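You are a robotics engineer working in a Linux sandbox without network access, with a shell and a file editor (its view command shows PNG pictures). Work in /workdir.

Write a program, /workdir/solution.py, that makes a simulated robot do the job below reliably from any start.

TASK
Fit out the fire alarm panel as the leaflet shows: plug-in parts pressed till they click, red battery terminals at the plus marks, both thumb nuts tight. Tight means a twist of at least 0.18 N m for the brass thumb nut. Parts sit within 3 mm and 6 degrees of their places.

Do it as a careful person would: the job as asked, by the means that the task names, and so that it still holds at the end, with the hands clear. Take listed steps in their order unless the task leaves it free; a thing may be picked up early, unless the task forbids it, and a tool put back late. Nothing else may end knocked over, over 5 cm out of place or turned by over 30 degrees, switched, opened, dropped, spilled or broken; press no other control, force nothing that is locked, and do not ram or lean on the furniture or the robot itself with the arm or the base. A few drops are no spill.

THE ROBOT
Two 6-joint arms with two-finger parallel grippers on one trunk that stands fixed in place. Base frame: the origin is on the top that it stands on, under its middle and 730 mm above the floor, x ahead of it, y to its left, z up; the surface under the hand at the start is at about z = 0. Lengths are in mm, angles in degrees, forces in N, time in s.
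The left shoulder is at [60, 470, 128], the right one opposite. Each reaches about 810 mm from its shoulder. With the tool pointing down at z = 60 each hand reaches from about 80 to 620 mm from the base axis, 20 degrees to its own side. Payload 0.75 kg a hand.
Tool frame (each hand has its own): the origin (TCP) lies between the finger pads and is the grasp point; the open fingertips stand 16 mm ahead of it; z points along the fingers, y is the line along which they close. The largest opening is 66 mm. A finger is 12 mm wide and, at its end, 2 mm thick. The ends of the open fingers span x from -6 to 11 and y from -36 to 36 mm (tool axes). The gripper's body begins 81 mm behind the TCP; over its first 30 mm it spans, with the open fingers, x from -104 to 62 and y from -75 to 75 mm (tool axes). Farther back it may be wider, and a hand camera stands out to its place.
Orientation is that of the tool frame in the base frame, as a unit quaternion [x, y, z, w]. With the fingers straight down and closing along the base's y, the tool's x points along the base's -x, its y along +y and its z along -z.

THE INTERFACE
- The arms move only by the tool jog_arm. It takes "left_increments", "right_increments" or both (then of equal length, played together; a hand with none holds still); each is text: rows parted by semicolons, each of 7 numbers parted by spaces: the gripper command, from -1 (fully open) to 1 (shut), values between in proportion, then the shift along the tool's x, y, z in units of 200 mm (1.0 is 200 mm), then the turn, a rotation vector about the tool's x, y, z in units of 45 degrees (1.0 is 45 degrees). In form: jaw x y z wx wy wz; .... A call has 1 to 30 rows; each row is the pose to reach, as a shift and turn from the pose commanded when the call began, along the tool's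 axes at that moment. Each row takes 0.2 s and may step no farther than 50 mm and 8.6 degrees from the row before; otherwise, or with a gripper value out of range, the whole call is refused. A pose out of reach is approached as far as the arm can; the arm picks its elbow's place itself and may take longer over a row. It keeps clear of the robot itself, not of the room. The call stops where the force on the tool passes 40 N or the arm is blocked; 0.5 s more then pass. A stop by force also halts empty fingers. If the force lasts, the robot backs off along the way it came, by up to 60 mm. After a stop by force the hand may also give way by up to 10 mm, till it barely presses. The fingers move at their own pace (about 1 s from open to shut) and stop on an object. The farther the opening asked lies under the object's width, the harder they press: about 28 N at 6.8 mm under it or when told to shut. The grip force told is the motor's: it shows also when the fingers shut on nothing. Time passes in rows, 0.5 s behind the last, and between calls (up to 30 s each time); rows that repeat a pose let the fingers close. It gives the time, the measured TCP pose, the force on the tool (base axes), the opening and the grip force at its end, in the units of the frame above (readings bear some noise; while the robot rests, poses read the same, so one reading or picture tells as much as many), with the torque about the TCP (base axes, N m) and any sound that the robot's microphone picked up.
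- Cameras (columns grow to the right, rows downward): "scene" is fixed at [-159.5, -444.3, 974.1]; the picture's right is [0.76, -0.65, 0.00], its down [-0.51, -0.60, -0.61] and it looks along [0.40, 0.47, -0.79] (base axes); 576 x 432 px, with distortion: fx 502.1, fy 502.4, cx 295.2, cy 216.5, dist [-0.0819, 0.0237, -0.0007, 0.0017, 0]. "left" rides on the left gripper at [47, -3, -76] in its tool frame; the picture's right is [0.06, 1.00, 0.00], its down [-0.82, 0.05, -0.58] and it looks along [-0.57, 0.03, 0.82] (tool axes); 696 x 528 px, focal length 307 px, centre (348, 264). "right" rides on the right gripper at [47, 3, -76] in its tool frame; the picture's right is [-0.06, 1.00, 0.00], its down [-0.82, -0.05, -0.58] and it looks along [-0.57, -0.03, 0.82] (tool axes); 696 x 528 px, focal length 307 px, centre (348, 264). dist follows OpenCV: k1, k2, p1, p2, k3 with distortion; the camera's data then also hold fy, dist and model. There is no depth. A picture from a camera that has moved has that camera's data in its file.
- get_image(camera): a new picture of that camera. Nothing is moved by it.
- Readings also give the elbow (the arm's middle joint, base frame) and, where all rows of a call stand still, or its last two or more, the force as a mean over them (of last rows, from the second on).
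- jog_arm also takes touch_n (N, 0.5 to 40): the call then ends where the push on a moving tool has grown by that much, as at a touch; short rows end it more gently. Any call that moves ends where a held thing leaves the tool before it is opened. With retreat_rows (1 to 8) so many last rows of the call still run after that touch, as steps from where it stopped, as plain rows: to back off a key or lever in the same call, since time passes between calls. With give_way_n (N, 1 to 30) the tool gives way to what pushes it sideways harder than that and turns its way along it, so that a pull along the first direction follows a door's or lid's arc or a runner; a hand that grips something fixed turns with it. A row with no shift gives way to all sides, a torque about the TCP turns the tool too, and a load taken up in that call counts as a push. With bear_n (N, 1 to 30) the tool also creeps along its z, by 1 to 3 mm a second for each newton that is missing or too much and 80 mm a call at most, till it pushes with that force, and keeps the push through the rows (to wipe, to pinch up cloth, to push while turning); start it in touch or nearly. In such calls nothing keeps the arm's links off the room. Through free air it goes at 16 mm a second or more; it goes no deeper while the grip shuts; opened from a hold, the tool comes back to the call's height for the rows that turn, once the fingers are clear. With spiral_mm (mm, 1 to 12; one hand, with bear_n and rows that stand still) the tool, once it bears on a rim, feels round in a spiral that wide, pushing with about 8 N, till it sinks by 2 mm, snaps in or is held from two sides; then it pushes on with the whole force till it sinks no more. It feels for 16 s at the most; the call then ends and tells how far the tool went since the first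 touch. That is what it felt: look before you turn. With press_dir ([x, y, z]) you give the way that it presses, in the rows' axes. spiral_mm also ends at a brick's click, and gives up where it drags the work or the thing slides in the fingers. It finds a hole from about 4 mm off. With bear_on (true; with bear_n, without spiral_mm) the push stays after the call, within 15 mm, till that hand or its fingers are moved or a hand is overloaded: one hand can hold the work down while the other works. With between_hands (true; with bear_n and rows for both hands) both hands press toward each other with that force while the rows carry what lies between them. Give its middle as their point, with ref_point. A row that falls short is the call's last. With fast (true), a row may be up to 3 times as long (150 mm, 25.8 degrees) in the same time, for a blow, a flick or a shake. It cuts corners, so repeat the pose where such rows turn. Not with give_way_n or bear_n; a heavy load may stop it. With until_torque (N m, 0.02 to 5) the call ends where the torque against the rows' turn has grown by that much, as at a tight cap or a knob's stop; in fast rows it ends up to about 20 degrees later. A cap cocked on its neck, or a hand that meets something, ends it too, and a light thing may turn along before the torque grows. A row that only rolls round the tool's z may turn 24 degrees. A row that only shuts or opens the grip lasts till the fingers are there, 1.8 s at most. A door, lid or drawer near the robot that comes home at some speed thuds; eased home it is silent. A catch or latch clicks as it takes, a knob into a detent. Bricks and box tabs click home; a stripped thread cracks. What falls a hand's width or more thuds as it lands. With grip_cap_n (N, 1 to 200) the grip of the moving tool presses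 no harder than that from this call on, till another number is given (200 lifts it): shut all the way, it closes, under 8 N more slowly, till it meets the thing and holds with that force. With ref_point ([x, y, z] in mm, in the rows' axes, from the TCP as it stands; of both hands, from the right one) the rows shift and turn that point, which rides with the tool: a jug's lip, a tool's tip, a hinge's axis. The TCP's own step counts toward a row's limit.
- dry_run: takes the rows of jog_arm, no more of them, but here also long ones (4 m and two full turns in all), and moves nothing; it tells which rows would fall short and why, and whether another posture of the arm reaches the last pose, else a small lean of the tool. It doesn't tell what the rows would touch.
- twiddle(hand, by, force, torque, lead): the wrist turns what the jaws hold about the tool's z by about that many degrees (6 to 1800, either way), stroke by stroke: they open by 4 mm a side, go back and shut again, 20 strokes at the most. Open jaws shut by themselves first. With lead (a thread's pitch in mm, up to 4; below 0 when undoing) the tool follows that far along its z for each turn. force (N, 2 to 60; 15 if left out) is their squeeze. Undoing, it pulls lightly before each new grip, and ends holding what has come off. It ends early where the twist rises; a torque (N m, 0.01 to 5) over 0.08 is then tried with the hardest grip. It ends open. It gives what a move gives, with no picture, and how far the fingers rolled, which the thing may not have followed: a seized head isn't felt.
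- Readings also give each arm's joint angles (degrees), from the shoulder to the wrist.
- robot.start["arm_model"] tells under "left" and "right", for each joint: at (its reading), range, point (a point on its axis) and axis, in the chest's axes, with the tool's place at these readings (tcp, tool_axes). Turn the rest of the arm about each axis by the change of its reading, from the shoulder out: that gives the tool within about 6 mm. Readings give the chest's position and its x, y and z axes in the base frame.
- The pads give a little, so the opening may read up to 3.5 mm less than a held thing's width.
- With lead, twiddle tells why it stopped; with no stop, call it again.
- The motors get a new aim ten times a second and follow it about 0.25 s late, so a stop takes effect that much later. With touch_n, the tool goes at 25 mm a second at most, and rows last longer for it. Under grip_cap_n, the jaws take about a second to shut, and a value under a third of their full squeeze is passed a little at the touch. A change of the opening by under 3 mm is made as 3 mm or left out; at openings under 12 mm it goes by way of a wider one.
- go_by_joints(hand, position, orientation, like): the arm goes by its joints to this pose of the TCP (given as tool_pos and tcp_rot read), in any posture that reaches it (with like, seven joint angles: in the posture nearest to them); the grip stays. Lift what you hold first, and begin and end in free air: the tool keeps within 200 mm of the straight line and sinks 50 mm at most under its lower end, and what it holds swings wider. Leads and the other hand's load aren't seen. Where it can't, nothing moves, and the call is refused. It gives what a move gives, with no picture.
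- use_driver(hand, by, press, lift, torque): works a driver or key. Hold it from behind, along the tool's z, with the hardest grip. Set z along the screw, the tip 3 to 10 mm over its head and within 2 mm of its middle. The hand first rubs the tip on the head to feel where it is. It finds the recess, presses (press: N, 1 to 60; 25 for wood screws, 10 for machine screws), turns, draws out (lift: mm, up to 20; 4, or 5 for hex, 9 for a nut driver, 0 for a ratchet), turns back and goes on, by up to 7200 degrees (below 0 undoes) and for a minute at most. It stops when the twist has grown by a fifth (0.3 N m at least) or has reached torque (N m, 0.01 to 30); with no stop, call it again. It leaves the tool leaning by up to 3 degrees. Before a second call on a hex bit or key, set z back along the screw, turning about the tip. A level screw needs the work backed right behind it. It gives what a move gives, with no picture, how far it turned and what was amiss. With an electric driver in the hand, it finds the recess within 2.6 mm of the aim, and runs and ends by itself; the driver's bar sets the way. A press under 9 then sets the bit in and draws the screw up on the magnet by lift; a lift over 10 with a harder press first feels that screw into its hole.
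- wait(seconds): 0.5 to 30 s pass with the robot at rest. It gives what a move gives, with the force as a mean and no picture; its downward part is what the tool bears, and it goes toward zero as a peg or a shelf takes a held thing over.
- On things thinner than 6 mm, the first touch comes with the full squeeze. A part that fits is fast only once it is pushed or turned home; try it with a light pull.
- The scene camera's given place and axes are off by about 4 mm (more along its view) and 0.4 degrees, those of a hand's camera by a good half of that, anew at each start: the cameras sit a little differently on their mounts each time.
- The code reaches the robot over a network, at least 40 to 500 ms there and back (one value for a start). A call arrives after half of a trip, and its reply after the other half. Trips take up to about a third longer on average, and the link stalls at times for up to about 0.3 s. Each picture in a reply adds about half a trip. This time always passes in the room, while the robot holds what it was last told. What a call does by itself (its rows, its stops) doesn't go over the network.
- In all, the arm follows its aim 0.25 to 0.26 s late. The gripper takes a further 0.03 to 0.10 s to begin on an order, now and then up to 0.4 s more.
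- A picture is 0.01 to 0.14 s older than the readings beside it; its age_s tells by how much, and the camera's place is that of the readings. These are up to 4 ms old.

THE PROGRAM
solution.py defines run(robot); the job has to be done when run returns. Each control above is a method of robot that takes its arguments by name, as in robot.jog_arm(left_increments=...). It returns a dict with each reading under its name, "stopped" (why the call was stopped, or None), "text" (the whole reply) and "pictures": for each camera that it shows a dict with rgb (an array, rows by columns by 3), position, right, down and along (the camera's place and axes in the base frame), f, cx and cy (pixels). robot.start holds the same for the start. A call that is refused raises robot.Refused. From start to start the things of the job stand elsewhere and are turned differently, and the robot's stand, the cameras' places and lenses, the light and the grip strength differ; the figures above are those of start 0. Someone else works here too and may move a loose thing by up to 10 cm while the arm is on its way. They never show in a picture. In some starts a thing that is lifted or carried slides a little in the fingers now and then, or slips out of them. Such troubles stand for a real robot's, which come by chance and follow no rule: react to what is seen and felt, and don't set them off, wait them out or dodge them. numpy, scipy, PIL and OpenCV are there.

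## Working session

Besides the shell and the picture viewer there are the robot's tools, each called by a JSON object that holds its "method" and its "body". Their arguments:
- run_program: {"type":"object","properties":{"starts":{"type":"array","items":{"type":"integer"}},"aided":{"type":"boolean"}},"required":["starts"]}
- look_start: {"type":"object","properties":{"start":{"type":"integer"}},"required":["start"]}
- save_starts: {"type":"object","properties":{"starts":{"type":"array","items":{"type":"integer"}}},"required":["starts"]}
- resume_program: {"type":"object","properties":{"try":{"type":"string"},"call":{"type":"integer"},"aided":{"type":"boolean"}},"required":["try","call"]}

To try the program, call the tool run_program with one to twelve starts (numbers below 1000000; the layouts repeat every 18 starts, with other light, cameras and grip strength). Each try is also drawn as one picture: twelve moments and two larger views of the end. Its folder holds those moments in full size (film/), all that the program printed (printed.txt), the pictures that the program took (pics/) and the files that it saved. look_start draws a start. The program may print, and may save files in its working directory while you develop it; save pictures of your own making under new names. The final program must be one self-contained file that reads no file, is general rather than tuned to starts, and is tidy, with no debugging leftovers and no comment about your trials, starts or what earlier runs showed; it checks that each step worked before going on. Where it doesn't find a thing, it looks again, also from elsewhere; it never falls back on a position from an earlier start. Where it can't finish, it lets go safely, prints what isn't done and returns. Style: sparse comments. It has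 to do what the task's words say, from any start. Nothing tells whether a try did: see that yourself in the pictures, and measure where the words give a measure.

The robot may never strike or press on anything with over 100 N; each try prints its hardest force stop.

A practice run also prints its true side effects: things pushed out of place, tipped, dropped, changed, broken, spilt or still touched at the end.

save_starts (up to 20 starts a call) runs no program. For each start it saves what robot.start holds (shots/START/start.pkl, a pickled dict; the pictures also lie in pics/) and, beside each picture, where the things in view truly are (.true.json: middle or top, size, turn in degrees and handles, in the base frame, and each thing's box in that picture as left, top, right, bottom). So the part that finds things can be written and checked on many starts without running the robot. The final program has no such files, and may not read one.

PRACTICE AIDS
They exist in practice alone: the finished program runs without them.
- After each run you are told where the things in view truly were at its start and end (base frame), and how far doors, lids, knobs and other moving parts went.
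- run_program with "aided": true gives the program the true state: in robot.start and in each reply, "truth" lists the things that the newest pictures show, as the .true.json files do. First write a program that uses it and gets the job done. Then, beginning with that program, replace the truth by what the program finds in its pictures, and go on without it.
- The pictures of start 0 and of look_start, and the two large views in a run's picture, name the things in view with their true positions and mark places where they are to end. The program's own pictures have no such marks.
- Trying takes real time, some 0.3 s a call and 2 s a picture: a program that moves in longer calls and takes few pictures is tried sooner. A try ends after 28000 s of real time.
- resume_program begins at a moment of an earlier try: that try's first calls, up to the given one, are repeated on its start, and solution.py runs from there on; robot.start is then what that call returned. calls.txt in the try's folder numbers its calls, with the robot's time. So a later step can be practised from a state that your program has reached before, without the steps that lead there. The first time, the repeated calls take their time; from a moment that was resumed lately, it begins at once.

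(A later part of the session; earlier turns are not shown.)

```bash
cd /workdir && ls && wc -l src/*.py
```

```text
__pycache__
dev
old
pics
runs
shots
solution.py
src
start0
   130 src/00_geometry.py
   138 src/10_things.py
   230 src/20_edges.py
   157 src/25_detect.py
    96 src/27_held.py
   360 src/30_arm.py
   150 src/40_world.py
   243 src/50_plan.py
   124 src/60_setup.py
   106 src/65_nut.py
   401 src/70_job.py
  2135 total
```

```bash
cd /workdir && cat src/70_job.py
```

```text
# ---------------------------------------------------------------- the job

# How far above its place a part meets what guides it, if that is no socket.
GUIDES = {BATTERY: BLOCK_TOP - FLOOR_TOP, BAR: STUD_TOP - FLOOR_TOP - BATTERY_TOP,
          NUT: STUD_TOP - FLOOR_TOP - BATTERY_TOP - BAR_THICKNESS}


def snap(j): DBG.setdefault('snaps', []).append(dict(time=DBG['time'], q=[a.q for a in j.arms], things=[(KINDS.index(t.kind), t.pose, t.fitted) for t in j.world.things], held=j.held))  # DBG
class Job(Bench):
    def __init__(self, robot):
        super().__init__(robot)
        self.world, self.lost, self.held, self.lifted = None, None, None, None
        self.failed, self.nuts, self.latched = [], [], {}

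    def travel(self, arm, goal, opening=None, load=None):
        """Moves through free air; the other arm gets out of the way first."""
        other = self.arms[1 - self.arms.index(arm)]
        if size(offset(other.tool(), other.rest_pose())[:3]) > 25:
            self.travel(other, other.rest_pose(), 66)
        box = load and Thing(load.kind, inv(arm.tool()) @ load.pose).box()
        path = Sweep(arm, self.world.space(arm, load), max(arm.gap, opening or 0), box, 5).way(goal)
        arm.opening = arm.opening if opening is None else opening
        arm.follow(path)

    def survey(self, done, near=None):
        """Looks the table over, most thoroughly near that place, till done() holds."""
        (x0, y0), (x1, y1) = WORK_AREA
        cells = np.array(list(itertools.product(np.arange(x0 + 70, x1 - 40, 35.0), np.arange(y0 + 25, y1 - 25, 35.0), [10.0])))
        cells = cells[Space(self.world.fixed).clearance(cells) > 8]
        wish = np.ones(len(cells)) if near is None else 0.1 + 10 * np.exp(-((cells - near) ** 2).sum(1) / 110 ** 2)
        while self.unread and not done():
            self.world.take_in(self.unread[0])
            wish[self.covers(self.unread.pop(0), cells)] *= 0.15
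        stands = []
        for arm in self.arms if not done() else ():
            sweep, view = Sweep(arm, self.world.space(arm), 66, extra=10), self.blanks[arm]
            for x, y, yaw in itertools.product((170, 290, 410, 500), range(-100, 521, 120), range(-135, 181, 45)):
                T = arm.base @ pointing((x, -arm.sign * y, 170), yaw, -15)
                if arm.margin(T) > 3 and sweep.room(arm.aim(T)) > 1.3:
                    view.camera = T @ view.mount
                    stands.append((arm, T, self.covers(view, cells)))
        for _ in range(24):
            if done():
                break
            gains = [wish[seen].sum() / (1 + size(arm.aim(T) - arm.q) / 400) for arm, T, seen in stands]
            arm, T, seen = stands.pop(int(np.argmax(gains)))
            log('survey', arm.side, T[:3, 3], '%.1f' % max(gains), [k.name for k in self.world.missing()])  # DBG
            try:
                self.travel(arm, T, 66)
            except Trouble as trouble:
                print(trouble)
                continue
            self.world.take_in(arm.look())
            wish[seen] *= 0.15

    def views_round(self, place):
        """Close pictures of a place from three sides."""
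        stands, views = {}, []
        for arm in self.arms:
            sweep = Sweep(arm, self.world.space(arm), 66, extra=10)
            poses = [arm.viewing(place, 185, yaw, lean, 170) for yaw in range(0, 360, 30) for lean in (-15, 0)]
            stands[arm] = [T for T in poses if arm.margin(T) > 3 and sweep.room(arm.aim(T)) > 1.3]
        arm = max(self.arms, key=lambda arm: len(stands[arm]) - size(arm.tool()[:3, 3] - place) / 100)
        for _ in range(min(3, len(stands[arm]))):
            self.travel(arm, max(stands[arm], key=lambda T: -size(arm.aim(T) - arm.q) / 8 + min(
                (size((T @ arm.mount())[:3, 3] - view.eye) for view in views), default=0)), 66)
            views.append(arm.look())
            views[-1].camera = inv(self.correction(views[-1])) @ views[-1].camera
            DBG['pics'][-1]['final'] = views[-1].camera  # DBG
        return views

    def forget(self, thing, place):
        """The part has to be looked for again, first near that place."""
        self.world.things = [other for other in self.world.things if other is not thing]
        self.lost = place * [1, 1, 0]

    def covers(self, view, cells):
        around = cells[:, None] + np.c_[circle(0, 0, 44, 4), np.zeros(4)]
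        close = np.linalg.norm(cells - view.eye, axis=1) < 360
        return close & view.shows(around).all(1) & view.sees(cells, self.world.backdrop)

    def take(self, thing, plan):
        arm, world, before = plan.arm, self.world, thing.pose
        self.travel(arm, before @ plan.grip @ shift(z=-BACK_OFF), plan.opening)
        view = arm.look()
        seen = recognise(view, thing, world.solids(thing))
        log('   hover', view.index, seen and '%.2f' % seen.quality, seen and offset(seen.pose, before))  # DBG
        moved = not seen or size(seen.centre - thing.centre) > 7 or size(offset(seen.pose, before)[3:]) > 45
        if seen:
            thing.lay(seen.pose)
        else:
            self.forget(thing, thing.centre)
        world.take_in(view, thing)
        if moved:
            raise Trouble('the %s is not where it was' % thing.kind.name)
        if Sweep(arm, world.space(arm, thing), plan.opening).room(arm.aim(thing.pose @ plan.grip)) < 0.3:
            raise Trouble('there is no room for the fingers at the %s' % thing.kind.name)
        goal = seen.pose @ plan.grip
        miss = arm.settle(goal, 1.5, 2, by=[goal @ shift(z=-16)])
        log('   at grip', miss, arm.force)  # DBG
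        if size(miss[:3] * [1, 1, 0.6]) > 4:
            raise Trouble('the hand does not get to the %s' % thing.kind.name)
        arm.set_jaws(0, grip_cap_n=FULL_GRIP)
        log('   gap', arm.gap, plan.width)  # DBG
        if not -5 < arm.gap - plan.width < 3:
            arm.set_jaws(plan.opening)
            raise Trouble('the %s was not gripped well' % thing.kind.name)
        self.held, self.lifted = self.gripped(inv(arm.tool()) @ seen.pose, plan), None
        arm.slide(shift(z=LIFT) @ arm.tool())

    @staticmethod
    def gripped(before, plan):
        """The fingers centre a part and square it up; the rest stays as it was."""
        change = offset(before @ plan.grip, np.eye(4)) * [1, 0, 1, 0, 1, 0]
        return nudge(np.eye(4), change) @ inv(plan.grip)

    def bring(self, thing, plan, height):
        thing.pose = plan.arm.tool() @ self.held
        self.travel(plan.arm, shift(z=height) @ plan.goal @ inv(self.held), load=thing)

    def see_grip(self, view, thing, plan):
        """Measures how the part sits between the fingers, unless it looks as it did over the plain table."""
        if view.gap < plan.width - 5:
            raise Trouble('the %s has left the fingers' % thing.kind.name)
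        if self.lifted:
            before, self.held = self.lifted
            if sits_alike(before, view, thing.kind, self.held):
                log('   alike', view.index)  # DBG
                return
        held, sure = in_fingers(view, thing.kind, self.held)
        log('   in hand', view.index, '%.2f' % sure, offset(held, self.held), '%.2f' % DBG['held'][0])  # DBG
        DBG['pics'][view.index].update(held=(KINDS.index(thing.kind), held), guess=self.held)  # DBG
        if sure > (0.3 if thing.kind is COVER else 0.45):
            self.held = held

    def put_down(self, thing, plan):
        arm = plan.arm
        self.bring(thing, plan, LIFT)
        self.see_grip(arm.look(), thing, plan)
        miss = arm.settle(shift(z=4) @ plan.goal @ inv(self.held), 2.5, 2)
        if arm.force[2] < 7:
            if size(miss[:3]) > 9:
                raise Trouble('the %s does not get down to the table' % thing.kind.name)
            down, depth = arm.fine(arm.aimed)[1], np.clip(4.8 - miss[2], 1, 9)
            arm.steer([(arm.aimed + z * down, arm.slack, 0) for z in np.linspace(0, depth, int(depth / 1.6) + 2)[1:]])
        log('   put', offset(arm.tool() @ self.held, plan.goal), arm.force)  # DBG
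        arm.ease()
        thing.lay(plan.goal)
        arm.let_go(plan.opening)

    def correction(self, view):
        """Where the panel seems to stand in this view."""
        model = Model(self.world.panel + [s for thing in self.world.things if thing.fitted for s in thing.solids()])
        fit = self.sight_panel(view, model, 0.54)
        return fit.pose if fit else np.eye(4)

    def line_up(self, thing, plan):
        """Where the place is for this arm, by a picture that shows the held part over it."""
        view = plan.arm.look()
        self.see_grip(view, thing, plan)
        view.free &= ~view.covered(Thing(thing.kind, view.tool @ self.held).solids(), 4)
        return self.correction(view) @ plan.goal

    def misfit(self, arm, seat):
        return offset(arm.tool() @ self.held, seat)

    def enter(self, arm, kind, seat, attempt):
        """Sets the part into its guide; where it catches on the rim, the hand feels for the way in."""
        guide, drop = GUIDES.get(kind, SOCKET_DEPTH), 1.8 if kind is NUT else 3.2
        arm.clicked = False
        arm.settle(shift(z=guide + 3) @ seat @ inv(self.held), 0.8, 2)
        log('   above', self.misfit(arm, seat), arm.force)  # DBG
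        arm.bear(5, [STILL] * int(5 + guide / 2))
        log('   bears', self.misfit(arm, seat), arm.force, 'SNAP' * arm.clicked)  # DBG
        if (attempt or self.misfit(arm, seat)[2] > guide - drop) and not arm.clicked:
            arm.bear(5, [STILL] * 3, spiral_mm=2)
            log('   SPIRAL', self.misfit(arm, seat), arm.force, 'SNAP' * arm.clicked)  # DBG
        return arm.clicked or self.misfit(arm, seat)[2] < guide + (3 if kind is NUT else attempt - 1.8)

    def press_home(self, arm, seat):
        for force in (11, 15, 19, 23, 27, 30, 33):
            heard = arm.clicked
            arm.push(max(force, 15 * heard))
            log('   press', force, self.misfit(arm, seat), arm.force, 'SNAP' * arm.clicked)  # DBG
            if heard or self.misfit(arm, seat)[2] < -5:
                break
        return arm.clicked

    def set_home(self, thing, plan, seat):
        """For a part that only stands in its place."""
        arm = plan.arm
        for force in (7, 9):
            arm.push(force)
            log('   press', force, self.misfit(arm, seat), arm.force, 'SNAP' * arm.clicked)  # DBG
        arm.ease()
        miss = self.misfit(arm, self.line_up(thing, plan))
        log('   SET', thing.kind.name, miss, self.misfit(arm, seat))  # DBG
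        return miss[2] < 3.5 and size(miss[3:]) < 4

    def make_fast(self, thing, plan, seat):
        if thing.kind in (BATTERY, BAR):
            return self.set_home(thing, plan, seat)
        if thing.kind is not NUT:
            return self.press_home(plan.arm, seat)
        plan.arm.ease()
        nut = Nut(thing, plan, shift(*self.misfit(plan.arm, seat)[:2] / 2) @ seat)
        if nut.start():
            self.nuts.append(nut)
        return nut in self.nuts

    def install(self, thing, plan):
        arm, kind = plan.arm, thing.kind
        high = 13 + (BLOCK_TOP + FUSE['brown'].extent[2] - BOARD_TOP if kind is COVER else GUIDES.get(kind, SOCKET_DEPTH))
        view = arm.look()
        self.see_grip(view, thing, plan)
        self.lifted = view, self.held
        self.bring(thing, plan, high)
        for attempt in range(4):
            seat = self.line_up(thing, plan)
            goal = seat @ inv(self.held)
            room = Sweep(arm, self.world.space(arm, thing), plan.width).room(arm.aim(shift(z=1.5) @ plan.goal @ inv(self.held)))
            if arm.margin(goal) < -4 or size(offset(arm.reachable(goal), goal)) > 2.5 or room < 0.4:
                log('   sits', arm.margin(goal), offset(arm.reachable(goal), goal), room)  # DBG
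                raise Trouble('the %s sits badly in the fingers' % kind.name)
            if self.enter(arm, kind, seat, attempt) and self.make_fast(thing, plan, seat):
                break
            log('   AGAIN', kind.name)  # DBG
            arm.ease()
            arm.slide(shift(z=high - self.misfit(arm, seat)[2]) @ arm.tool())
            arm.follow([arm.aim(arm.reachable(shift(z=high) @ goal))])
        else:
            raise Trouble('the %s does not go into its place' % kind.name)
        thing.pose, thing.fitted = plan.goal, True
        if arm.clicked:
            self.latched[thing] = plan
        if kind is not NUT:
            arm.ease()
            arm.let_go(self.opening_at(thing, plan))

    def opening_at(self, thing, plan):
        """How far the fingers can open beside a part in its place."""
        space, q = self.world.space(plan.arm, thing), plan.arm.aim(shift(z=1) @ plan.goal @ plan.grip)
        return next((gap for gap in (plan.width + 14, plan.width + 10) if Sweep(plan.arm, space, gap).room(q) > 1),
                    plan.width + (6 if thing.kind.foot else 9))

    def mend(self):
        """A pop tells of a latch that has come undone: the parts near by are pressed again, or looked for if gone."""
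        places = np.array(self.left.pops + self.right.pops).reshape(-1, 3)
        self.left.pops, self.right.pops = [], []
        near = [(np.linalg.norm(places - thing.centre, axis=1).min(initial=1e3), thing) for thing in self.latched]
        for distance, thing in sorted(near, key=lambda item: item[0])[:4]:
            plan = self.latched[thing]
            arm, opening = plan.arm, self.opening_at(thing, plan)
            if distance > 110:
                return
            self.travel(arm, plan.goal @ plan.grip @ shift(z=-BACK_OFF), opening)
            view = arm.look()
            seat = self.correction(view) @ plan.goal
            seen = confirm(view, thing.kind, seat, self.world.solids(thing), 3)
            log('MEND', thing.kind.name, distance, view.index, DBG['conf'][:3])  # DBG
            if not seen:
                del self.latched[thing]
                return self.forget(thing, thing.centre)
            goal, arm.clicked = shift(z=1) @ seat @ plan.grip, False
            arm.settle(goal, 1.5, 2, by=[goal @ shift(z=-16)])
            arm.set_jaws(0, grip_cap_n=FULL_GRIP)
            self.held = inv(arm.tool()) @ seat
            self.press_home(arm, seat)
            arm.ease()
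            arm.let_go(opening)
            if arm.clicked:
                return

    def recover(self, thing, plan, before):
        """Frees the hand after a mishap; a part that it still holds goes back to where it was."""
        arm = plan.arm
        if arm.clicked and plan.final:
            thing.pose, thing.fitted = plan.goal, True
        for attempt in range(5):
            try:
                if arm.holds(plan.width) and not thing.fitted and attempt > 1:
                    arm.bear(3, [STILL] * 25)
                elif arm.holds(plan.width) and not thing.fitted:
                    arm.ease()
                    arm.slide(shift(z=LIFT) @ arm.tool())
                    return self.put_down(thing, plan._replace(goal=before))
                if arm.opening == 0 and not thing.fitted:
                    self.forget(thing, arm.tool()[:3, 3])
                    log('LOST', thing.kind.name, arm.tool()[:3, 3], arm.force)  # DBG
                if arm.opening == 0 and (thing.fitted or arm.holds(plan.width)):
                    arm.set_jaws(plan.width + 8)
                if arm.tool()[2, 3] < STUD_TOP + 40:
                    arm.slide(arm.tool() @ shift(z=-BACK_OFF))
                arm.opening = plan.opening
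                return None
            except Trouble as trouble:
                log('TROUBLE in recover', trouble)  # DBG
        raise Trouble('the %s hand does not get free' % arm.side)

    def choose(self, kind, seat):
        """The next part to move and the plan for it: one of this kind, or else a neighbour that is in its way."""
        world = self.world
        things = sorted(world.loose(kind), key=lambda thing: size(thing.centre - seat[:3, 3]) - 500 * (thing.up == UPRIGHT))
        for care, thing in itertools.product((1, 0.6), things):
            plan = Planner(world, thing, seat, self.failed, care).plan()
            if plan:
                return thing, plan
        place = things[0].centre
        for other in sorted(world.loose(), key=lambda other: size(other.centre - place)):
            if other.kind is not kind and size(other.centre - place) < 75 + other.kind.extent[0] / 2:
                plan = Planner(world, other, dict(SEATS)[other.kind], self.failed, 0.8).clear_away(place)
                if plan:
                    return other, plan
        return things[0], None

    def fit(self, kind, seat):
        for _ in range(20):
            if not self.world.loose(kind) or self.lost is not None:
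                self.survey(lambda: kind not in self.world.missing(), self.lost)
                self.lost = None
            if not self.world.loose(kind):
                raise Trouble('the %s was not found' % kind.name)
            snap(self)  # DBG
            thing, plan = self.choose(kind, seat)
            if not plan:
                print('No hand can take the %s as it seems to lie; looking again.' % kind.name)
                self.forget(thing, thing.centre)
                continue
            before, plan.arm.clicked = thing.pose, False
            log('PLAN', thing.kind.name, plan.arm.side, 'cost %.1f' % plan.cost, plan.width, plan.opening, thing.centre, thing.up, '->', plan.goal[:3, 3], plan.final, plan.arm.aim(thing.pose @ plan.grip).round(), plan.arm.aim(plan.goal @ plan.grip).round())  # DBG
            try:
                self.take(thing, plan)
                (self.install if plan.final else self.put_down)(thing, plan)
            except Trouble as trouble:
                log('TROUBLE', trouble); snap(self)  # DBG
                print('Trying again because %s.' % trouble)
                self.failed.append((plan.arm, before @ plan.grip))
                self.recover(thing, plan, before)
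            if thing.fitted:
                return self.run_down(self.nuts[-1]) if kind is NUT else None
        raise Trouble('the %s could not be fitted' % kind.name)

    def run_down(self, nut):
        """The first nut stops just short of the bar, or it would lever the bar's other end off its stud."""
        arm, turns = nut.plan.arm, FREE_TURNS if len(self.nuts) < len(STUDS) else 2 * FREE_TURNS
        for _ in range(3):
            nut.run(turns)
            self.held, self.lifted = inv(arm.tool()) @ shift(z=1) @ nut.seat, None
            height = self.misfit(arm, self.line_up(nut.thing, nut.plan))[2]
            log('   NUTSEEN', height, nut.turns)  # DBG
            if height < 3:
                return nut.let_go()
            turns = nut.turns + (height - 2) / PITCH
        raise Trouble('the thumb nut does not go down its stud')

    def tighten(self):
        """Tightens the nuts in turn, till one is found still tight after the other's turn."""
        for visit in range(8):
            nut = self.nuts[visit % len(self.nuts)]
            self.travel(nut.plan.arm, nut.grip(-100) @ shift(z=-BACK_OFF), nut.opening)
            turned = nut.tighten()
            nut.let_go()
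            if visit >= len(self.nuts) and turned < 30:
                return
        raise Trouble('the thumb nuts do not stay tight')

    def begin(self):
        views = self.calibrate()
        self.unread, self.blanks = views, {view.arm: copy.copy(view) for view in views}
        self.world = World(self.arms, find_leaflet(views))
        self.survey(lambda: not self.world.missing())
        self.unread = []

    def stand_clear(self):
        """Sets down whatever is still held, and takes both hands away."""
        for arm in sorted(self.arms, key=lambda arm: arm.tool()[2, 3]) if self.world else ():
            for _ in range(3):
                try:
                    if arm.holds(11):
                        arm.bear(3, [STILL] * 25)
                        arm.let_go(arm.gap + 10)
                    if size(offset(arm.tool(), arm.rest_pose())[:3]) > 25:
                        self.travel(arm, arm.rest_pose(), 66)
                    break
                except Trouble as trouble:
                    print(trouble)


def run(robot):
    job = Job(robot)
    steps = [('find the panel and its parts', job.begin)]
    steps += [('fit the ' + kind.name, functools.partial(job.fit, kind, seat)) for kind, seat in SEATS]
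    steps += [('tighten the thumb nuts', job.tighten)]
    try:
        while steps:
            steps[0][1]()
            steps.pop(0)
        print('The panel is fitted out.')
    except Trouble as trouble:
        print('Stopped because %s. Not done: %s.' % (trouble, '; '.join(name for name, _ in steps)))
    job.stand_clear()
```

```bash
cd /workdir && cat src/00_geometry.py src/10_things.py src/20_edges.py
```

```text
"""Fits out the fire alarm panel. Lengths in mm, angles in degrees, poses as 4x4 matrices."""
import collections
import copy
import functools
import itertools
import os, pickle  # DBG

import cv2
import numpy as np
from scipy.spatial.transform import Rotation

np.set_printoptions(suppress=True, linewidth=200, precision=2)  # DBG
DBG = dict(file=None, pics=[], time=0.0, calls=0)  # DBG
def log(*a):  # DBG
    if DBG['file']: print('%.0f/%d' % (DBG['time'], DBG['calls']), *a, file=DBG['file'], flush=True)  # DBG


class Trouble(Exception):
    """A step went wrong and has to be tried again."""


# ---------------------------------------------------------------- geometry

def pose(axes=np.eye(3), place=(0, 0, 0)):
    T = np.eye(4)
    T[:3, :3], T[:3, 3] = axes, place
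    return T


def shift(x=0.0, y=0.0, z=0.0):
    return pose(place=(x, y, z))


def turn(axis, angle):
    i, j = {'x': (1, 2), 'y': (2, 0), 'z': (0, 1)}[axis]
    T = np.eye(4)
    T[i, i] = T[j, j] = np.cos(np.radians(angle))
    T[j, i] = np.sin(np.radians(angle))
    T[i, j] = -T[j, i]
    return T


def inv(T):
    return pose(T[:3, :3].T, -T[:3, :3].T @ T[:3, 3])


def carry(T, points):
    return np.asarray(points, float) @ T[:3, :3].T + T[:3, 3]


def nudge(T, twist):
    """Shifts a pose and turns it about its own origin, both in the outer axes."""
    return pose(Rotation.from_rotvec(twist[3:], degrees=True).as_matrix() @ T[:3, :3], T[:3, 3] + twist[:3])


def offset(A, B):
    """The twist that nudges B into A."""
    return np.r_[A[:3, 3] - B[:3, 3], Rotation.from_matrix(A[:3, :3] @ B[:3, :3].T).as_rotvec(degrees=True)]


def size(v):
    return float(np.linalg.norm(v))


def unit(v):
    return v / (np.linalg.norm(v, axis=-1, keepdims=True) + 1e-12)


def heading(v):
    return float(np.degrees(np.arctan2(v[1], v[0])))


def wrap(angle, period=360):
    return (angle + period / 2) % period - period / 2


DOWN = turn('y', 180)


def pointing(place, yaw=0.0, lean=0.0):
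    """A tool pose, fingers down; the camera faces along yaw, and lean swings the fingers that way."""
    return shift(*place) @ turn('z', yaw) @ turn('y', -lean) @ DOWN


def rectangle(x, y, a, b):
    return np.array([x, y]) + np.array([[-a, -b], [a, -b], [a, b], [-a, b]]) / 2


def circle(x, y, diameter, sides=16):
    a = np.arange(sides) * 2 * np.pi / sides
    return np.array([x, y]) + np.c_[np.cos(a), np.sin(a)] * diameter / 2


class Solid:
    """A convex body between two rings of corners."""

    def __init__(self, low, high, colour):
        self.low, self.high, self.colour = low, high, colour
        self.corners = np.r_[low, high]
        cap = np.cross(high[1] - high[0], high[2] - high[1])
        normals = unit(np.r_[np.cross(np.roll(low, -1, 0) - low, high - low), [cap, cap]])
        anchors = np.r_[low, high[:1], low[:1]]
        self.normals = normals * np.sign(((anchors - self.corners.mean(0)) * normals).sum(1))[:, None]
        self.levels = (self.normals * anchors).sum(1)
        self.edges = np.stack([np.r_[high, low, low], np.r_[np.roll(high, -1, 0), np.roll(low, -1, 0), high]], 1)

    def moved(self, T):
        return Solid(carry(T, self.low), carry(T, self.high), self.colour)

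    def depth(self, points):
        """How far points lie inside (negative outside)."""
        return (self.levels - points @ self.normals.T).min(-1)


def prism(outline, z0, z1, colour=(0, 0, 0)):
    ones = np.ones(len(outline))
    return Solid(np.c_[outline, z0 * ones], np.c_[outline, z1 * ones], colour)


def frame(x, y, a, b, wall, z0, z1, colour):
    sides = [rectangle(x + s * (a + wall) / 2, y, wall, b + 2 * wall) for s in (-1, 1)]
    sides += [rectangle(x, y + s * (b + wall) / 2, a, wall) for s in (-1, 1)]
    return [prism(side, z0, z1, colour) for side in sides]


def ring(x, y, inner, outer, z0, z1, colour, sides=12):
    a, b = circle(x, y, inner, sides), circle(x, y, outer, sides)
    return [prism(np.array([a[i - 1], b[i - 1], b[i], a[i]]), z0, z1, colour) for i in range(sides)]


# ---------------------------------------------------------------- the panel and the hand
# The work frame is the panel's: origin on the table under its middle, x toward the plus marks, z up.

TABLE = np.array([130.0, 130.0, 130.0])
BLACK, CLEAR = (30, 30, 30), (108, 115, 122)
FLOOR_TOP, BOARD_TOP, BLOCK_TOP, RIM_TOP, STUD_TOP = 4.1, 9.8, 15.3, 21.8, 74.0
SOCKET_DEPTH, FOOT, BATTERY_TOP, BAR_THICKNESS = 5.5, 6.25, 52.0, 9.7
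ZONES = {'blue': (12, (50, 82, 149)), 'green': (52, (52, 121, 66)),
         'yellow': (92, (187, 147, 42)), 'red': (132, (159, 50, 47))}
FUSES = {'brown': (74, (106, 68, 49)), 'orange': (102, (187, 92, 40)), 'purple': (130, (92, 58, 134))}
RELAYS, BAYS, STUDS = (28, -13), (-80, -125), (-50, -155)


def panel_solids():
    solids = [prism(rectangle(0, 0, 194, 324), 0, FLOOR_TOP, (150, 145, 130)),
              prism(rectangle(0, 60, 179.6, 187.8), FLOOR_TOP, BOARD_TOP, (45, 90, 55)),
              prism(rectangle(-58, 102, 32.8, 78.6), BOARD_TOP, BLOCK_TOP, (52, 48, 50))]
    solids += frame(0, 0, 193.8, 323.8, 3.1, 0, RIM_TOP, (175, 170, 155))
    solids += ring(12, -20, 14.5, 21.7, BOARD_TOP, BLOCK_TOP, (180, 180, 175))
    for y, colour in ZONES.values():
        solids += frame(55, y, 43.7, 15.7, 2.4, BOARD_TOP, BLOCK_TOP, colour)
        solids += frame(-2, y, 12.7, 18.7, 2.3, BOARD_TOP, BLOCK_TOP, BLACK)
    for y, colour in FUSES.values():
        solids += frame(-58, y, 20.6, 10.6, 2.4, BLOCK_TOP, BLOCK_TOP + SOCKET_DEPTH, colour)
    for y in RELAYS:
        solids += frame(-58, y, 25.7, 18.7, 2.3, BOARD_TOP, BLOCK_TOP, BLACK)
    for y in BAYS:
        solids += frame(0, y, 98.6, 25.7, 2.8, FLOOR_TOP, BLOCK_TOP, BLACK)
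        solids += [prism(rectangle(x, y, 17.7, 17.7), FLOOR_TOP, FLOOR_TOP + 0.1, colour)
                   for x, colour in ((68, (150, 40, 35)), (-68, (40, 40, 40)))]
    return solids


class Kind:
    """A sort of loose part. Its own frame: origin in the middle of its underside, x along it, z up."""

    def __init__(self, name, extent, solids, count=1, light=(0.55, 1.25), sheen=75, tolerance=5, foot=0.0):
        self.name, self.extent, self.count, self.light, self.sheen = name, np.array(extent, float), count, light, sheen
        self.solids, self.foot, self.round = solids, foot, extent[0] == extent[1]
        self.centre, self.tolerance = np.array([0, 0, extent[2] / 2]), tolerance

    def alike(self, T):
        """The poses that look the same as this one."""
        return [T @ turn('z', a) for a in range(0, 360, 30 if self.round else 360 if self is BATTERY else 180)]

    def resting(self, up):
        """Its pose on the table at the origin when its own direction `up` points upward."""
        R = {(0, 0, 1): np.eye(4), (0, 0, -1): turn('x', 180), (0, 1, 0): turn('x', 90), (0, -1, 0): turn('x', -90),
             (1, 0, 0): turn('y', -90), (-1, 0, 0): turn('y', 90)}[up]
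        return shift(z=abs(self.extent @ up) / 2) @ R @ shift(*-self.centre)


def plug_in(name, a, b, h, colour, count=1, dots=(), **look):
    """Edges are rounded off, so a part looks a little smaller than it is."""
    if a == b:
        body, foot = circle(0, 0, a - 0.4, 20), circle(0, 0, 13.8, 20)
    else:
        body, foot = rectangle(0, 0, a - 0.3, b - 0.5), rectangle(0, 0, a - 3.4, b - 3.1)
    solids = [prism(body, FOOT, h - 0.3, colour), prism(foot, 0.1, FOOT, (40, 40, 40))]
    solids += [prism(circle(x, 0, 6.4, 12), h - 0.3, h - 0.1, shade) for x, shade in dots]
    return Kind(name, (a, b, h), solids, count, foot=FOOT, **look)


PLUG = plug_in('terminal plug', 21, 15, 21, (72, 143, 87), 4, [(x, (135, 135, 138)) for x in (-5, 5)])
FUSE = {name: plug_in(name + ' fuse', 23, 12, 21, colour) for name, (_, colour) in FUSES.items()}
BUZZER = plug_in('buzzer', 22, 22, 26, (42, 42, 42), 1, [(0, (170, 138, 58))], light=(0.4, 1.7), sheen=5)
RELAY = plug_in('relay', 28, 21, 36, (177, 175, 169), 2, light=(0.8, 1.45), sheen=5, tolerance=9)
MODULE = {name: plug_in(name + ' zone module', 46, 18, 40, colour) for name, (_, colour) in ZONES.items()}
COVER = Kind('fuse cover', (84, 38, 31), [prism(rectangle(0, 0, 83.5, 37.5), 0, 30.5, CLEAR)])
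BATTERY = Kind('battery', (97, 24, BATTERY_TOP),
               [prism(rectangle(0, 0, 96.4, 23.6), 0, BATTERY_TOP, (82, 82, 86))]
               + [prism(rectangle(x, 0, 16.3, 18), BATTERY_TOP, BATTERY_TOP + 0.2, colour)
                  for x, colour in ((37, (160, 52, 49)), (-37, (45, 45, 45)))], 2, (0.7, 1.35), 5)
BAR = Kind('clamp bar', (123, 18, BAR_THICKNESS),
           [prism(rectangle(0, 0, 122.4, 17.8), 0, 9.5, (156, 54, 51))]
           + [prism(circle(x, 0, 7.2, 12), -0.05, 9.55, (75, 30, 28)) for x in (-52.5, 52.5)])
NUT = Kind('thumb nut', (26, 26, 18),
           [prism(circle(0, 0, 26.2, 20), 4.5, 17.7, (140, 110, 33)), prism(circle(0, 0, 6.6, 12), 0, 17.75, (40, 30, 15))],
           2, (0.5, 2.2), tolerance=8)
KINDS = [PLUG, *FUSE.values(), *MODULE.values(), NUT, BAR, RELAY, BATTERY, BUZZER, COVER]

UPRIGHT = (0, 0, 1)

# The job in the leaflet's order: a kind and its place.
SEATS = ([(PLUG, shift(-2, y, BOARD_TOP) @ turn('z', 90)) for y, _ in ZONES.values()]
         + [(FUSE[name], shift(-58, y, BLOCK_TOP)) for name, (y, _) in FUSES.items()]
         + [(BUZZER, shift(12, -20, BOARD_TOP))]
         + [(RELAY, shift(-58, y, BOARD_TOP)) for y in RELAYS[::-1]]
         + [(MODULE[name], shift(55, y, BOARD_TOP)) for name, (y, _) in ZONES.items()]
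         + [(COVER, shift(-58, 102, BOARD_TOP) @ turn('z', 90))]
         + [(BATTERY, shift(0, y, FLOOR_TOP)) for y in BAYS]
         + [(BAR, shift(0, np.mean(STUDS), FLOOR_TOP + BATTERY_TOP) @ turn('z', 90))]
         + [(NUT, shift(0, y, FLOOR_TOP + BATTERY_TOP + BAR_THICKNESS)) for y in STUDS])


class Thing:
    def __init__(self, kind, T, quality=1.0, distance=1e3):
        self.kind, self.pose, self.quality, self.distance = kind, T, quality, distance
        self.fitted, self.misses = False, 0

    @property
    def centre(self):
        return carry(self.pose, self.kind.centre)

    @property
    def up(self):
        axis = int(np.abs(self.pose[2, :3]).argmax())
        return tuple(int(np.sign(self.pose[2, axis])) * (i == axis) for i in range(3))

    def lay(self, T):
        """Takes the pose on the table that is nearest to this one."""
        self.pose = T
        rest = self.kind.resting(self.up)
        self.pose = shift(*self.centre[:2]) @ turn('z', heading((T @ inv(rest))[:3, 0])) @ rest
        return self

    def solids(self):
        return [solid.moved(self.pose) for solid in self.kind.solids]

    def box(self):
        half = self.kind.extent / 2
        return self.pose @ shift(*self.kind.centre), half, half[0] * self.kind.round


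# A finger's cross-sections along the tool's z: z, x from, x to, inner face, outer face.
FINGER = [(16, -2.8, 7.4, 0.2, 1.9), (-14, -13.7, 12.6, 3.3, 16.9), (-33, -27, 24, 5, 24), (-52, -26, 24, 7, 25)]
TIP = np.array([2.3, 0.0, 16.0])


def finger_solids(gap, pieces=3):
    solids = []
    for side in (-1, 1):
        rings = [np.array([[x, side * (gap / 2 + y), z] for x, y in ((x0, y0), (x1, y0), (x1, y1), (x0, y1))], float)
                 for z, x0, x1, y0, y1 in FINGER]
        solids += [Solid(rings[i], rings[i + 1], BLACK) for i in range(pieces)]
    return solids


# ---------------------------------------------------------------- fitting models to pictures

class View:
    """A hand camera's picture, with the pose that it is believed to have."""

    def __init__(self, picture, camera, mount, gap):
        self.camera, self.mount, self.gap = camera, mount, gap
        self.f, self.centre = picture['f'], np.array([picture['cx'], picture['cy']], float)
        self.image = picture['rgb'].astype(np.float32)
        self.height, self.width = self.image.shape[:2]
        self.free = ~self.covered([solid.moved(self.tool) for solid in finger_solids(gap)], 4, True)

    @property
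    def tool(self):
        return self.camera @ inv(self.mount)

    @property
    def eye(self):
        return self.camera[:3, 3]

    def table_tint(self):
        """The camera's colour cast, from the grey table to the sides of the robot."""
        uv = np.stack(np.meshgrid(np.arange(2, self.width, 5), np.arange(2, self.height, 5)), -1).reshape(-1, 2)
        x, y, _ = self.at_height(uv, 0).T
        uv = uv[self.free[uv[:, 1], uv[:, 0]] & (x > 120) & (x < 560) & (np.abs(y) < 540) & (np.abs(y) > 240)]
        colours = self.image[uv[:, 1], uv[:, 0]]
        return np.median(colours / (colours.mean(1, keepdims=True) + 1), 0) if len(uv) > 300 else np.ones(3)

    def balance(self, tint):
        """Scales the picture so that the table has its usual grey."""
        small = cv2.resize(self.image, None, fx=0.125, fy=0.125, interpolation=cv2.INTER_AREA) / tint
        level = small.mean(2)
        greys = level[(np.ptp(small, axis=2) < 0.04 * level) & (level > 75)]
        gain = TABLE[0] / np.percentile(greys, 60) if len(greys) > 250 else 0.95
        self.image *= (np.clip(gain, 0.55, 1.6) / tint).astype(np.float32)
        self.soft = cv2.GaussianBlur(self.image, (0, 0), 0.9)
        small, level = small * np.clip(gain, 0.55, 1.6), level * np.clip(gain, 0.55, 1.6)
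        weight = ((np.ptp(small, axis=2) < 0.06 * level) & (level > 75) & (level < 155)).astype(float)[..., None]
        local = (cv2.GaussianBlur(small * weight, (0, 0), 6) + 0.01 * TABLE) \
            / (cv2.GaussianBlur(weight, (0, 0), 6)[..., None] + 0.01)
        self.even = self.soft * cv2.resize(TABLE / local, (self.width, self.height)).astype(np.float32)

    def project(self, points):
        seen = carry(inv(self.camera), points)
        return seen[..., :2] / np.maximum(seen[..., 2:], 1.0) * self.f + self.centre

    def rays(self, pixels):
        flat = (np.asarray(pixels, float) - self.centre) / self.f
        return np.concatenate([flat, np.ones_like(flat[..., :1])], -1) @ self.camera[:3, :3].T

    def at_height(self, pixels, z):
        rays = self.rays(pixels)
        return self.eye + rays * (z - self.eye[2]) / np.minimum(rays[..., 2:], -1e-3)

    def shows(self, points, margin=5):
        uv = self.project(points)
        inside = ((uv >= margin) & (uv < np.array([self.width, self.height]) - margin)).all(-1)
        inside &= carry(inv(self.camera), points)[..., 2] > 15
        cell = np.where(inside[..., None], uv, 0).astype(int)
        return inside & self.free[cell[..., 1], cell[..., 0]]

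    def covered(self, solids, grow=0, to_bottom=False):
        mask = np.zeros((self.height, self.width), np.uint8)
        for solid in solids:
            if carry(inv(self.camera), solid.corners)[:, 2].max() < 15:
                continue
            uv = np.clip(self.project(solid.corners), -4000, 4000)
            if to_bottom:
                uv = np.r_[uv, np.c_[uv[len(uv) // 2:, 0], np.full(len(uv) // 2, self.height)]]
            cv2.fillConvexPoly(mask, cv2.convexHull(np.round(uv).astype(np.int32)), 1)
        return cv2.dilate(mask, np.ones((2 * grow + 1,) * 2, np.uint8)) > 0

    def box(self, points, grow=0):
        uv = self.project(points)
        return uv.min(0) - grow, uv.max(0) + grow

    def scenery(self, solids, low=(0, 0), high=(696, 528)):
        """A model of those solids that reach into this part of the picture."""
        boxes = [self.box(solid.corners) for solid in solids]
        solids = [solid for solid, (a, b) in zip(solids, boxes) if (a < high).all() and (b > low).all()]
        return Model(solids) if solids else None

    def sees(self, points, solids, margin=5):
        """Which points show in the picture and are hidden by none of the solids."""
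        shown, scenery = self.shows(points, margin), self.scenery(solids)
        if scenery and shown.any():
            depth = carry(inv(self.camera), points[shown])[:, 2]
            shown[shown] = scenery.cast(self, np.eye(4), self.project(points[shown]))[2] > depth - 3
        return shown

    def sample(self, pixels, image=None):
        grid = np.asarray(pixels, np.float32).reshape(len(pixels), -1, 2)
        values = cv2.remap(self.image if image is None else image, grid, None, cv2.INTER_LINEAR,
                           borderMode=cv2.BORDER_REPLICATE)
        return values.reshape(*np.shape(pixels)[:-1], -1)


class Model:
    """Solids whose edges can be looked for in a picture."""

    def __init__(self, solids):
        self.solids = solids
        counts = [len(s.levels) for s in solids]
        self.first = np.cumsum([0] + counts[:-1])
        self.owner = np.repeat(np.arange(len(solids)), counts)
        self.normals = np.vstack([s.normals for s in solids]).astype(np.float32)
        self.levels = np.concatenate([s.levels for s in solids]).astype(np.float32)
        self.colours = np.array([s.colour for s in solids], float)[self.owner]
        self.opaque = np.array([s.colour != CLEAR for s in solids])[self.owner]
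        self.edges = np.vstack([s.edges for s in solids])
        self.edge_owner = np.repeat(np.arange(len(solids)), [len(s.edges) for s in solids])
        self.corners = np.vstack([s.corners for s in solids])

    def cast(self, view, T, pixels):
        """The solid (or -1), the face and the depth seen at these pixels."""
        slope = (view.rays(pixels) @ T[:3, :3]).astype(np.float32) @ self.normals.T
        slope[np.abs(slope) < 1e-9] = 1e-9
        reach = (self.levels - self.normals @ carry(inv(T), view.eye).astype(np.float32)) / slope
        entries = np.where(slope < 0, reach, -1e9)
        enter = np.maximum.reduceat(entries, self.first, 1)
        leave = np.minimum.reduceat(np.where(slope > 0, reach, 1e9), self.first, 1)
        enter = np.where((enter < leave) & (enter > 0), enter, 1e9)
        solid, depth = enter.argmin(1), enter.min(1)
        face = np.where(self.owner == solid[:, None], entries, -2e9).argmax(1)
        return np.where(depth < 1e8, solid, -1), face, depth

    def shades(self, T):
        return self.colours * (1 - 0.42 * self.opaque * np.clip(1 - self.normals @ T[2, :3], 0, 1))[:, None]

    def marks(self, view, T, spacing, scenery=None):
        """Visible points on the edges: place, normal in the picture, colour step, solids on both sides."""
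        start, along = self.edges[:, 0], self.edges[:, 1] - self.edges[:, 0]
        ends = np.clip(view.project(carry(T, self.edges)), -700, 1400)
        length = np.linalg.norm(ends[:, 1] - ends[:, 0], axis=1)
        count = np.maximum(np.round(length / spacing), length > spacing / 2).astype(int)
        edge = np.repeat(np.arange(len(count)), count)
        part = (np.arange(len(edge)) - np.repeat(np.cumsum(count) - count, count) + 0.5) / count[edge]
        points = start[edge] + along[edge] * part[:, None]
        keep = view.shows(carry(T, points))
        points, edge = points[keep], edge[keep]
        uv = view.project(carry(T, points))
        normal = unit(view.project(carry(T, points + 0.01 * along[edge])) - uv)[:, ::-1] * [-1, 1]
        depth = carry(inv(view.camera) @ T, points)[:, 2]
        own, clear, step, sides = False, True, 0, []
        for side in (-1, 1):
            solid, face, seen = self.cast(view, T, uv + 0.6 * side * normal)
            colour = np.where(solid[:, None] < 0, TABLE, self.shades(T)[face])
            own = own | (solid == self.edge_owner[edge]) & (np.abs(seen - depth) < 3)
            if scenery:
                _, face, other = scenery.cast(view, np.eye(4), uv + 1.5 * side * normal)
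                colour = np.where((other < seen - 3)[:, None], scenery.shades(np.eye(4))[face], colour)
                seen = np.minimum(seen, other + 1)
            clear, step = clear & (seen > depth - 3), step + side * colour
            sides.append(solid)
        keep = own & clear & (np.linalg.norm(step, axis=1) > 12)
        return points[keep], normal[keep], step[keep], np.stack(sides, 1)[keep]


def find_edges(view, pixels, normals, steps, reach, signed):
    """The shift along each normal to the edge that fits the colour step best, and its weight."""
    run = np.arange(-reach - 1, reach + 1.01, 0.5)
    line = pixels[:, None] + normals[:, None] * run[:, None]
    tangent = (normals[:, ::-1] * [1, -1])[:, None]
    profile = sum(view.sample(line + tangent * k) for k in (-1.5, 0, 1.5)) / 3
    change, run = profile[:, 3:] - profile[:, :-3], (run[3:] + run[:-3]) / 2
    gain = np.where(signed[:, None], (change * unit(steps)[:, None]).sum(2), np.linalg.norm(change, axis=2))
    peak = (gain[:, 1:-1] >= gain[:, 2:]) & (gain[:, 1:-1] > gain[:, :-2])
    score = np.where(peak, gain[:, 1:-1] * (1 - 0.5 * (run[1:-1] / reach) ** 2), -1)
    best, row = score.argmax(1) + 1, np.arange(len(pixels))
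    a, b, c = gain[row, best - 1], gain[row, best], gain[row, best + 1]
    found = (score.max(1) > 3.5) & (b > 0.1 * signed * np.linalg.norm(steps, axis=1))
    moves = run[best] + 0.5 * np.clip((a - c) / (2 * (a - 2 * b + c) - 1e-9), -0.5, 0.5)
    return moves, np.where(found, np.minimum(b / 25, 1), 0)


class Fit:
    """A model's pose refined on a picture's edges, under a Gaussian prior on its twist from the guess."""

    def __init__(self, model, view, guess, spread, reaches=(6, 4, 2.5, 2), spacing=5, scenery=None, choose=None):
        spread = np.asarray(spread, float)
        prior = np.linalg.inv(spread) if spread.ndim == 2 else np.diag(spread ** -2)
        self.pose, self.share, self.count, self.information, marked = guess, 0.0, 0, np.zeros((6, 6)), None
        for reach in reaches:
            if marked is None or np.abs(offset(self.pose, marked) / [4, 4, 4, 2, 2, 2]).max() > 1:
                marked = self.pose
                points, normals, steps, sides = model.marks(view, marked, spacing, scenery)
                use, signed = choose(points, steps, sides) if choose else (np.ones(len(points), bool),) * 2
                points, normals, steps, sides, signed = (a[use] for a in (points, normals, steps, sides, signed))
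            if len(points) < 8:
                self.share, self.count = 0.0, 0
                return
            pixels = view.project(carry(self.pose, points))
            moves, strength = find_edges(view, pixels, normals, steps, reach, signed)
            goal = (pixels * normals).sum(1) + moves
            for softness in (1.0, 0.5, 0.33, 0.33):
                world = carry(self.pose, points)
                seen = carry(inv(view.camera), world)
                miss = goal - (view.project(world) * normals).sum(1)
                pull = np.c_[normals, -(normals * seen[:, :2]).sum(1) / seen[:, 2]] * view.f / seen[:, 2:]
                pull = pull @ view.camera[:3, :3].T
                J = np.c_[pull, np.radians(np.cross(world - self.pose[:3, 3], pull))]
                weight = 2.5 * strength / (1 + (miss / (softness * reach)) ** 2) ** 2
                self.information = J.T @ (J * weight[:, None])
                wish = J.T @ (weight * miss) + prior @ offset(guess, self.pose)
                self.pose = nudge(self.pose, np.linalg.solve(self.information + prior, wish))
            self.points, self.sides, self.count = points, sides, len(points)
            self.matched = (strength > 0) & (np.abs(miss) < 1)
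            self.share = float(self.matched.mean())


def best_of(model, view, guesses, reach, spacing=14):
    """Among poses, each slid over the picture by up to reach pixels, the one that lies best on edges."""
    soft = cv2.GaussianBlur(view.image, (0, 0), 1.5)
    slopes = np.concatenate([cv2.Sobel(soft, -1, 1, 0), cv2.Sobel(soft, -1, 0, 1)], 2) * view.free[..., None] / 8
    points, normals, steps, _ = model.marks(view, guesses[0], spacing)
    if len(points) < 20:
        return guesses[0]
    wanted = np.c_[unit(steps) * normals[:, :1], unit(steps) * normals[:, 1:]].astype(np.float32)
    slides = np.array(list(itertools.product(np.arange(-reach, reach + 1, 2), repeat=2)))
    found = []
    for guess in guesses:
        pixels = np.round(view.project(carry(guess, points))).astype(int)
        cell = np.clip(pixels + slides[:, None], 0, [view.width - 1, view.height - 1])
        score = np.clip((slopes[cell[..., 1], cell[..., 0]] * wanted).sum(2), -6, 6).mean(1)
        found.append((score.max(), guess, slides[score.argmax()]))
    _, guess, slide = max(found, key=lambda item: item[0])
    middle = carry(guess, points).mean(0)
    return shift(*(view.at_height(view.project(middle) + slide, middle[2]) - middle)) @ guess
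```

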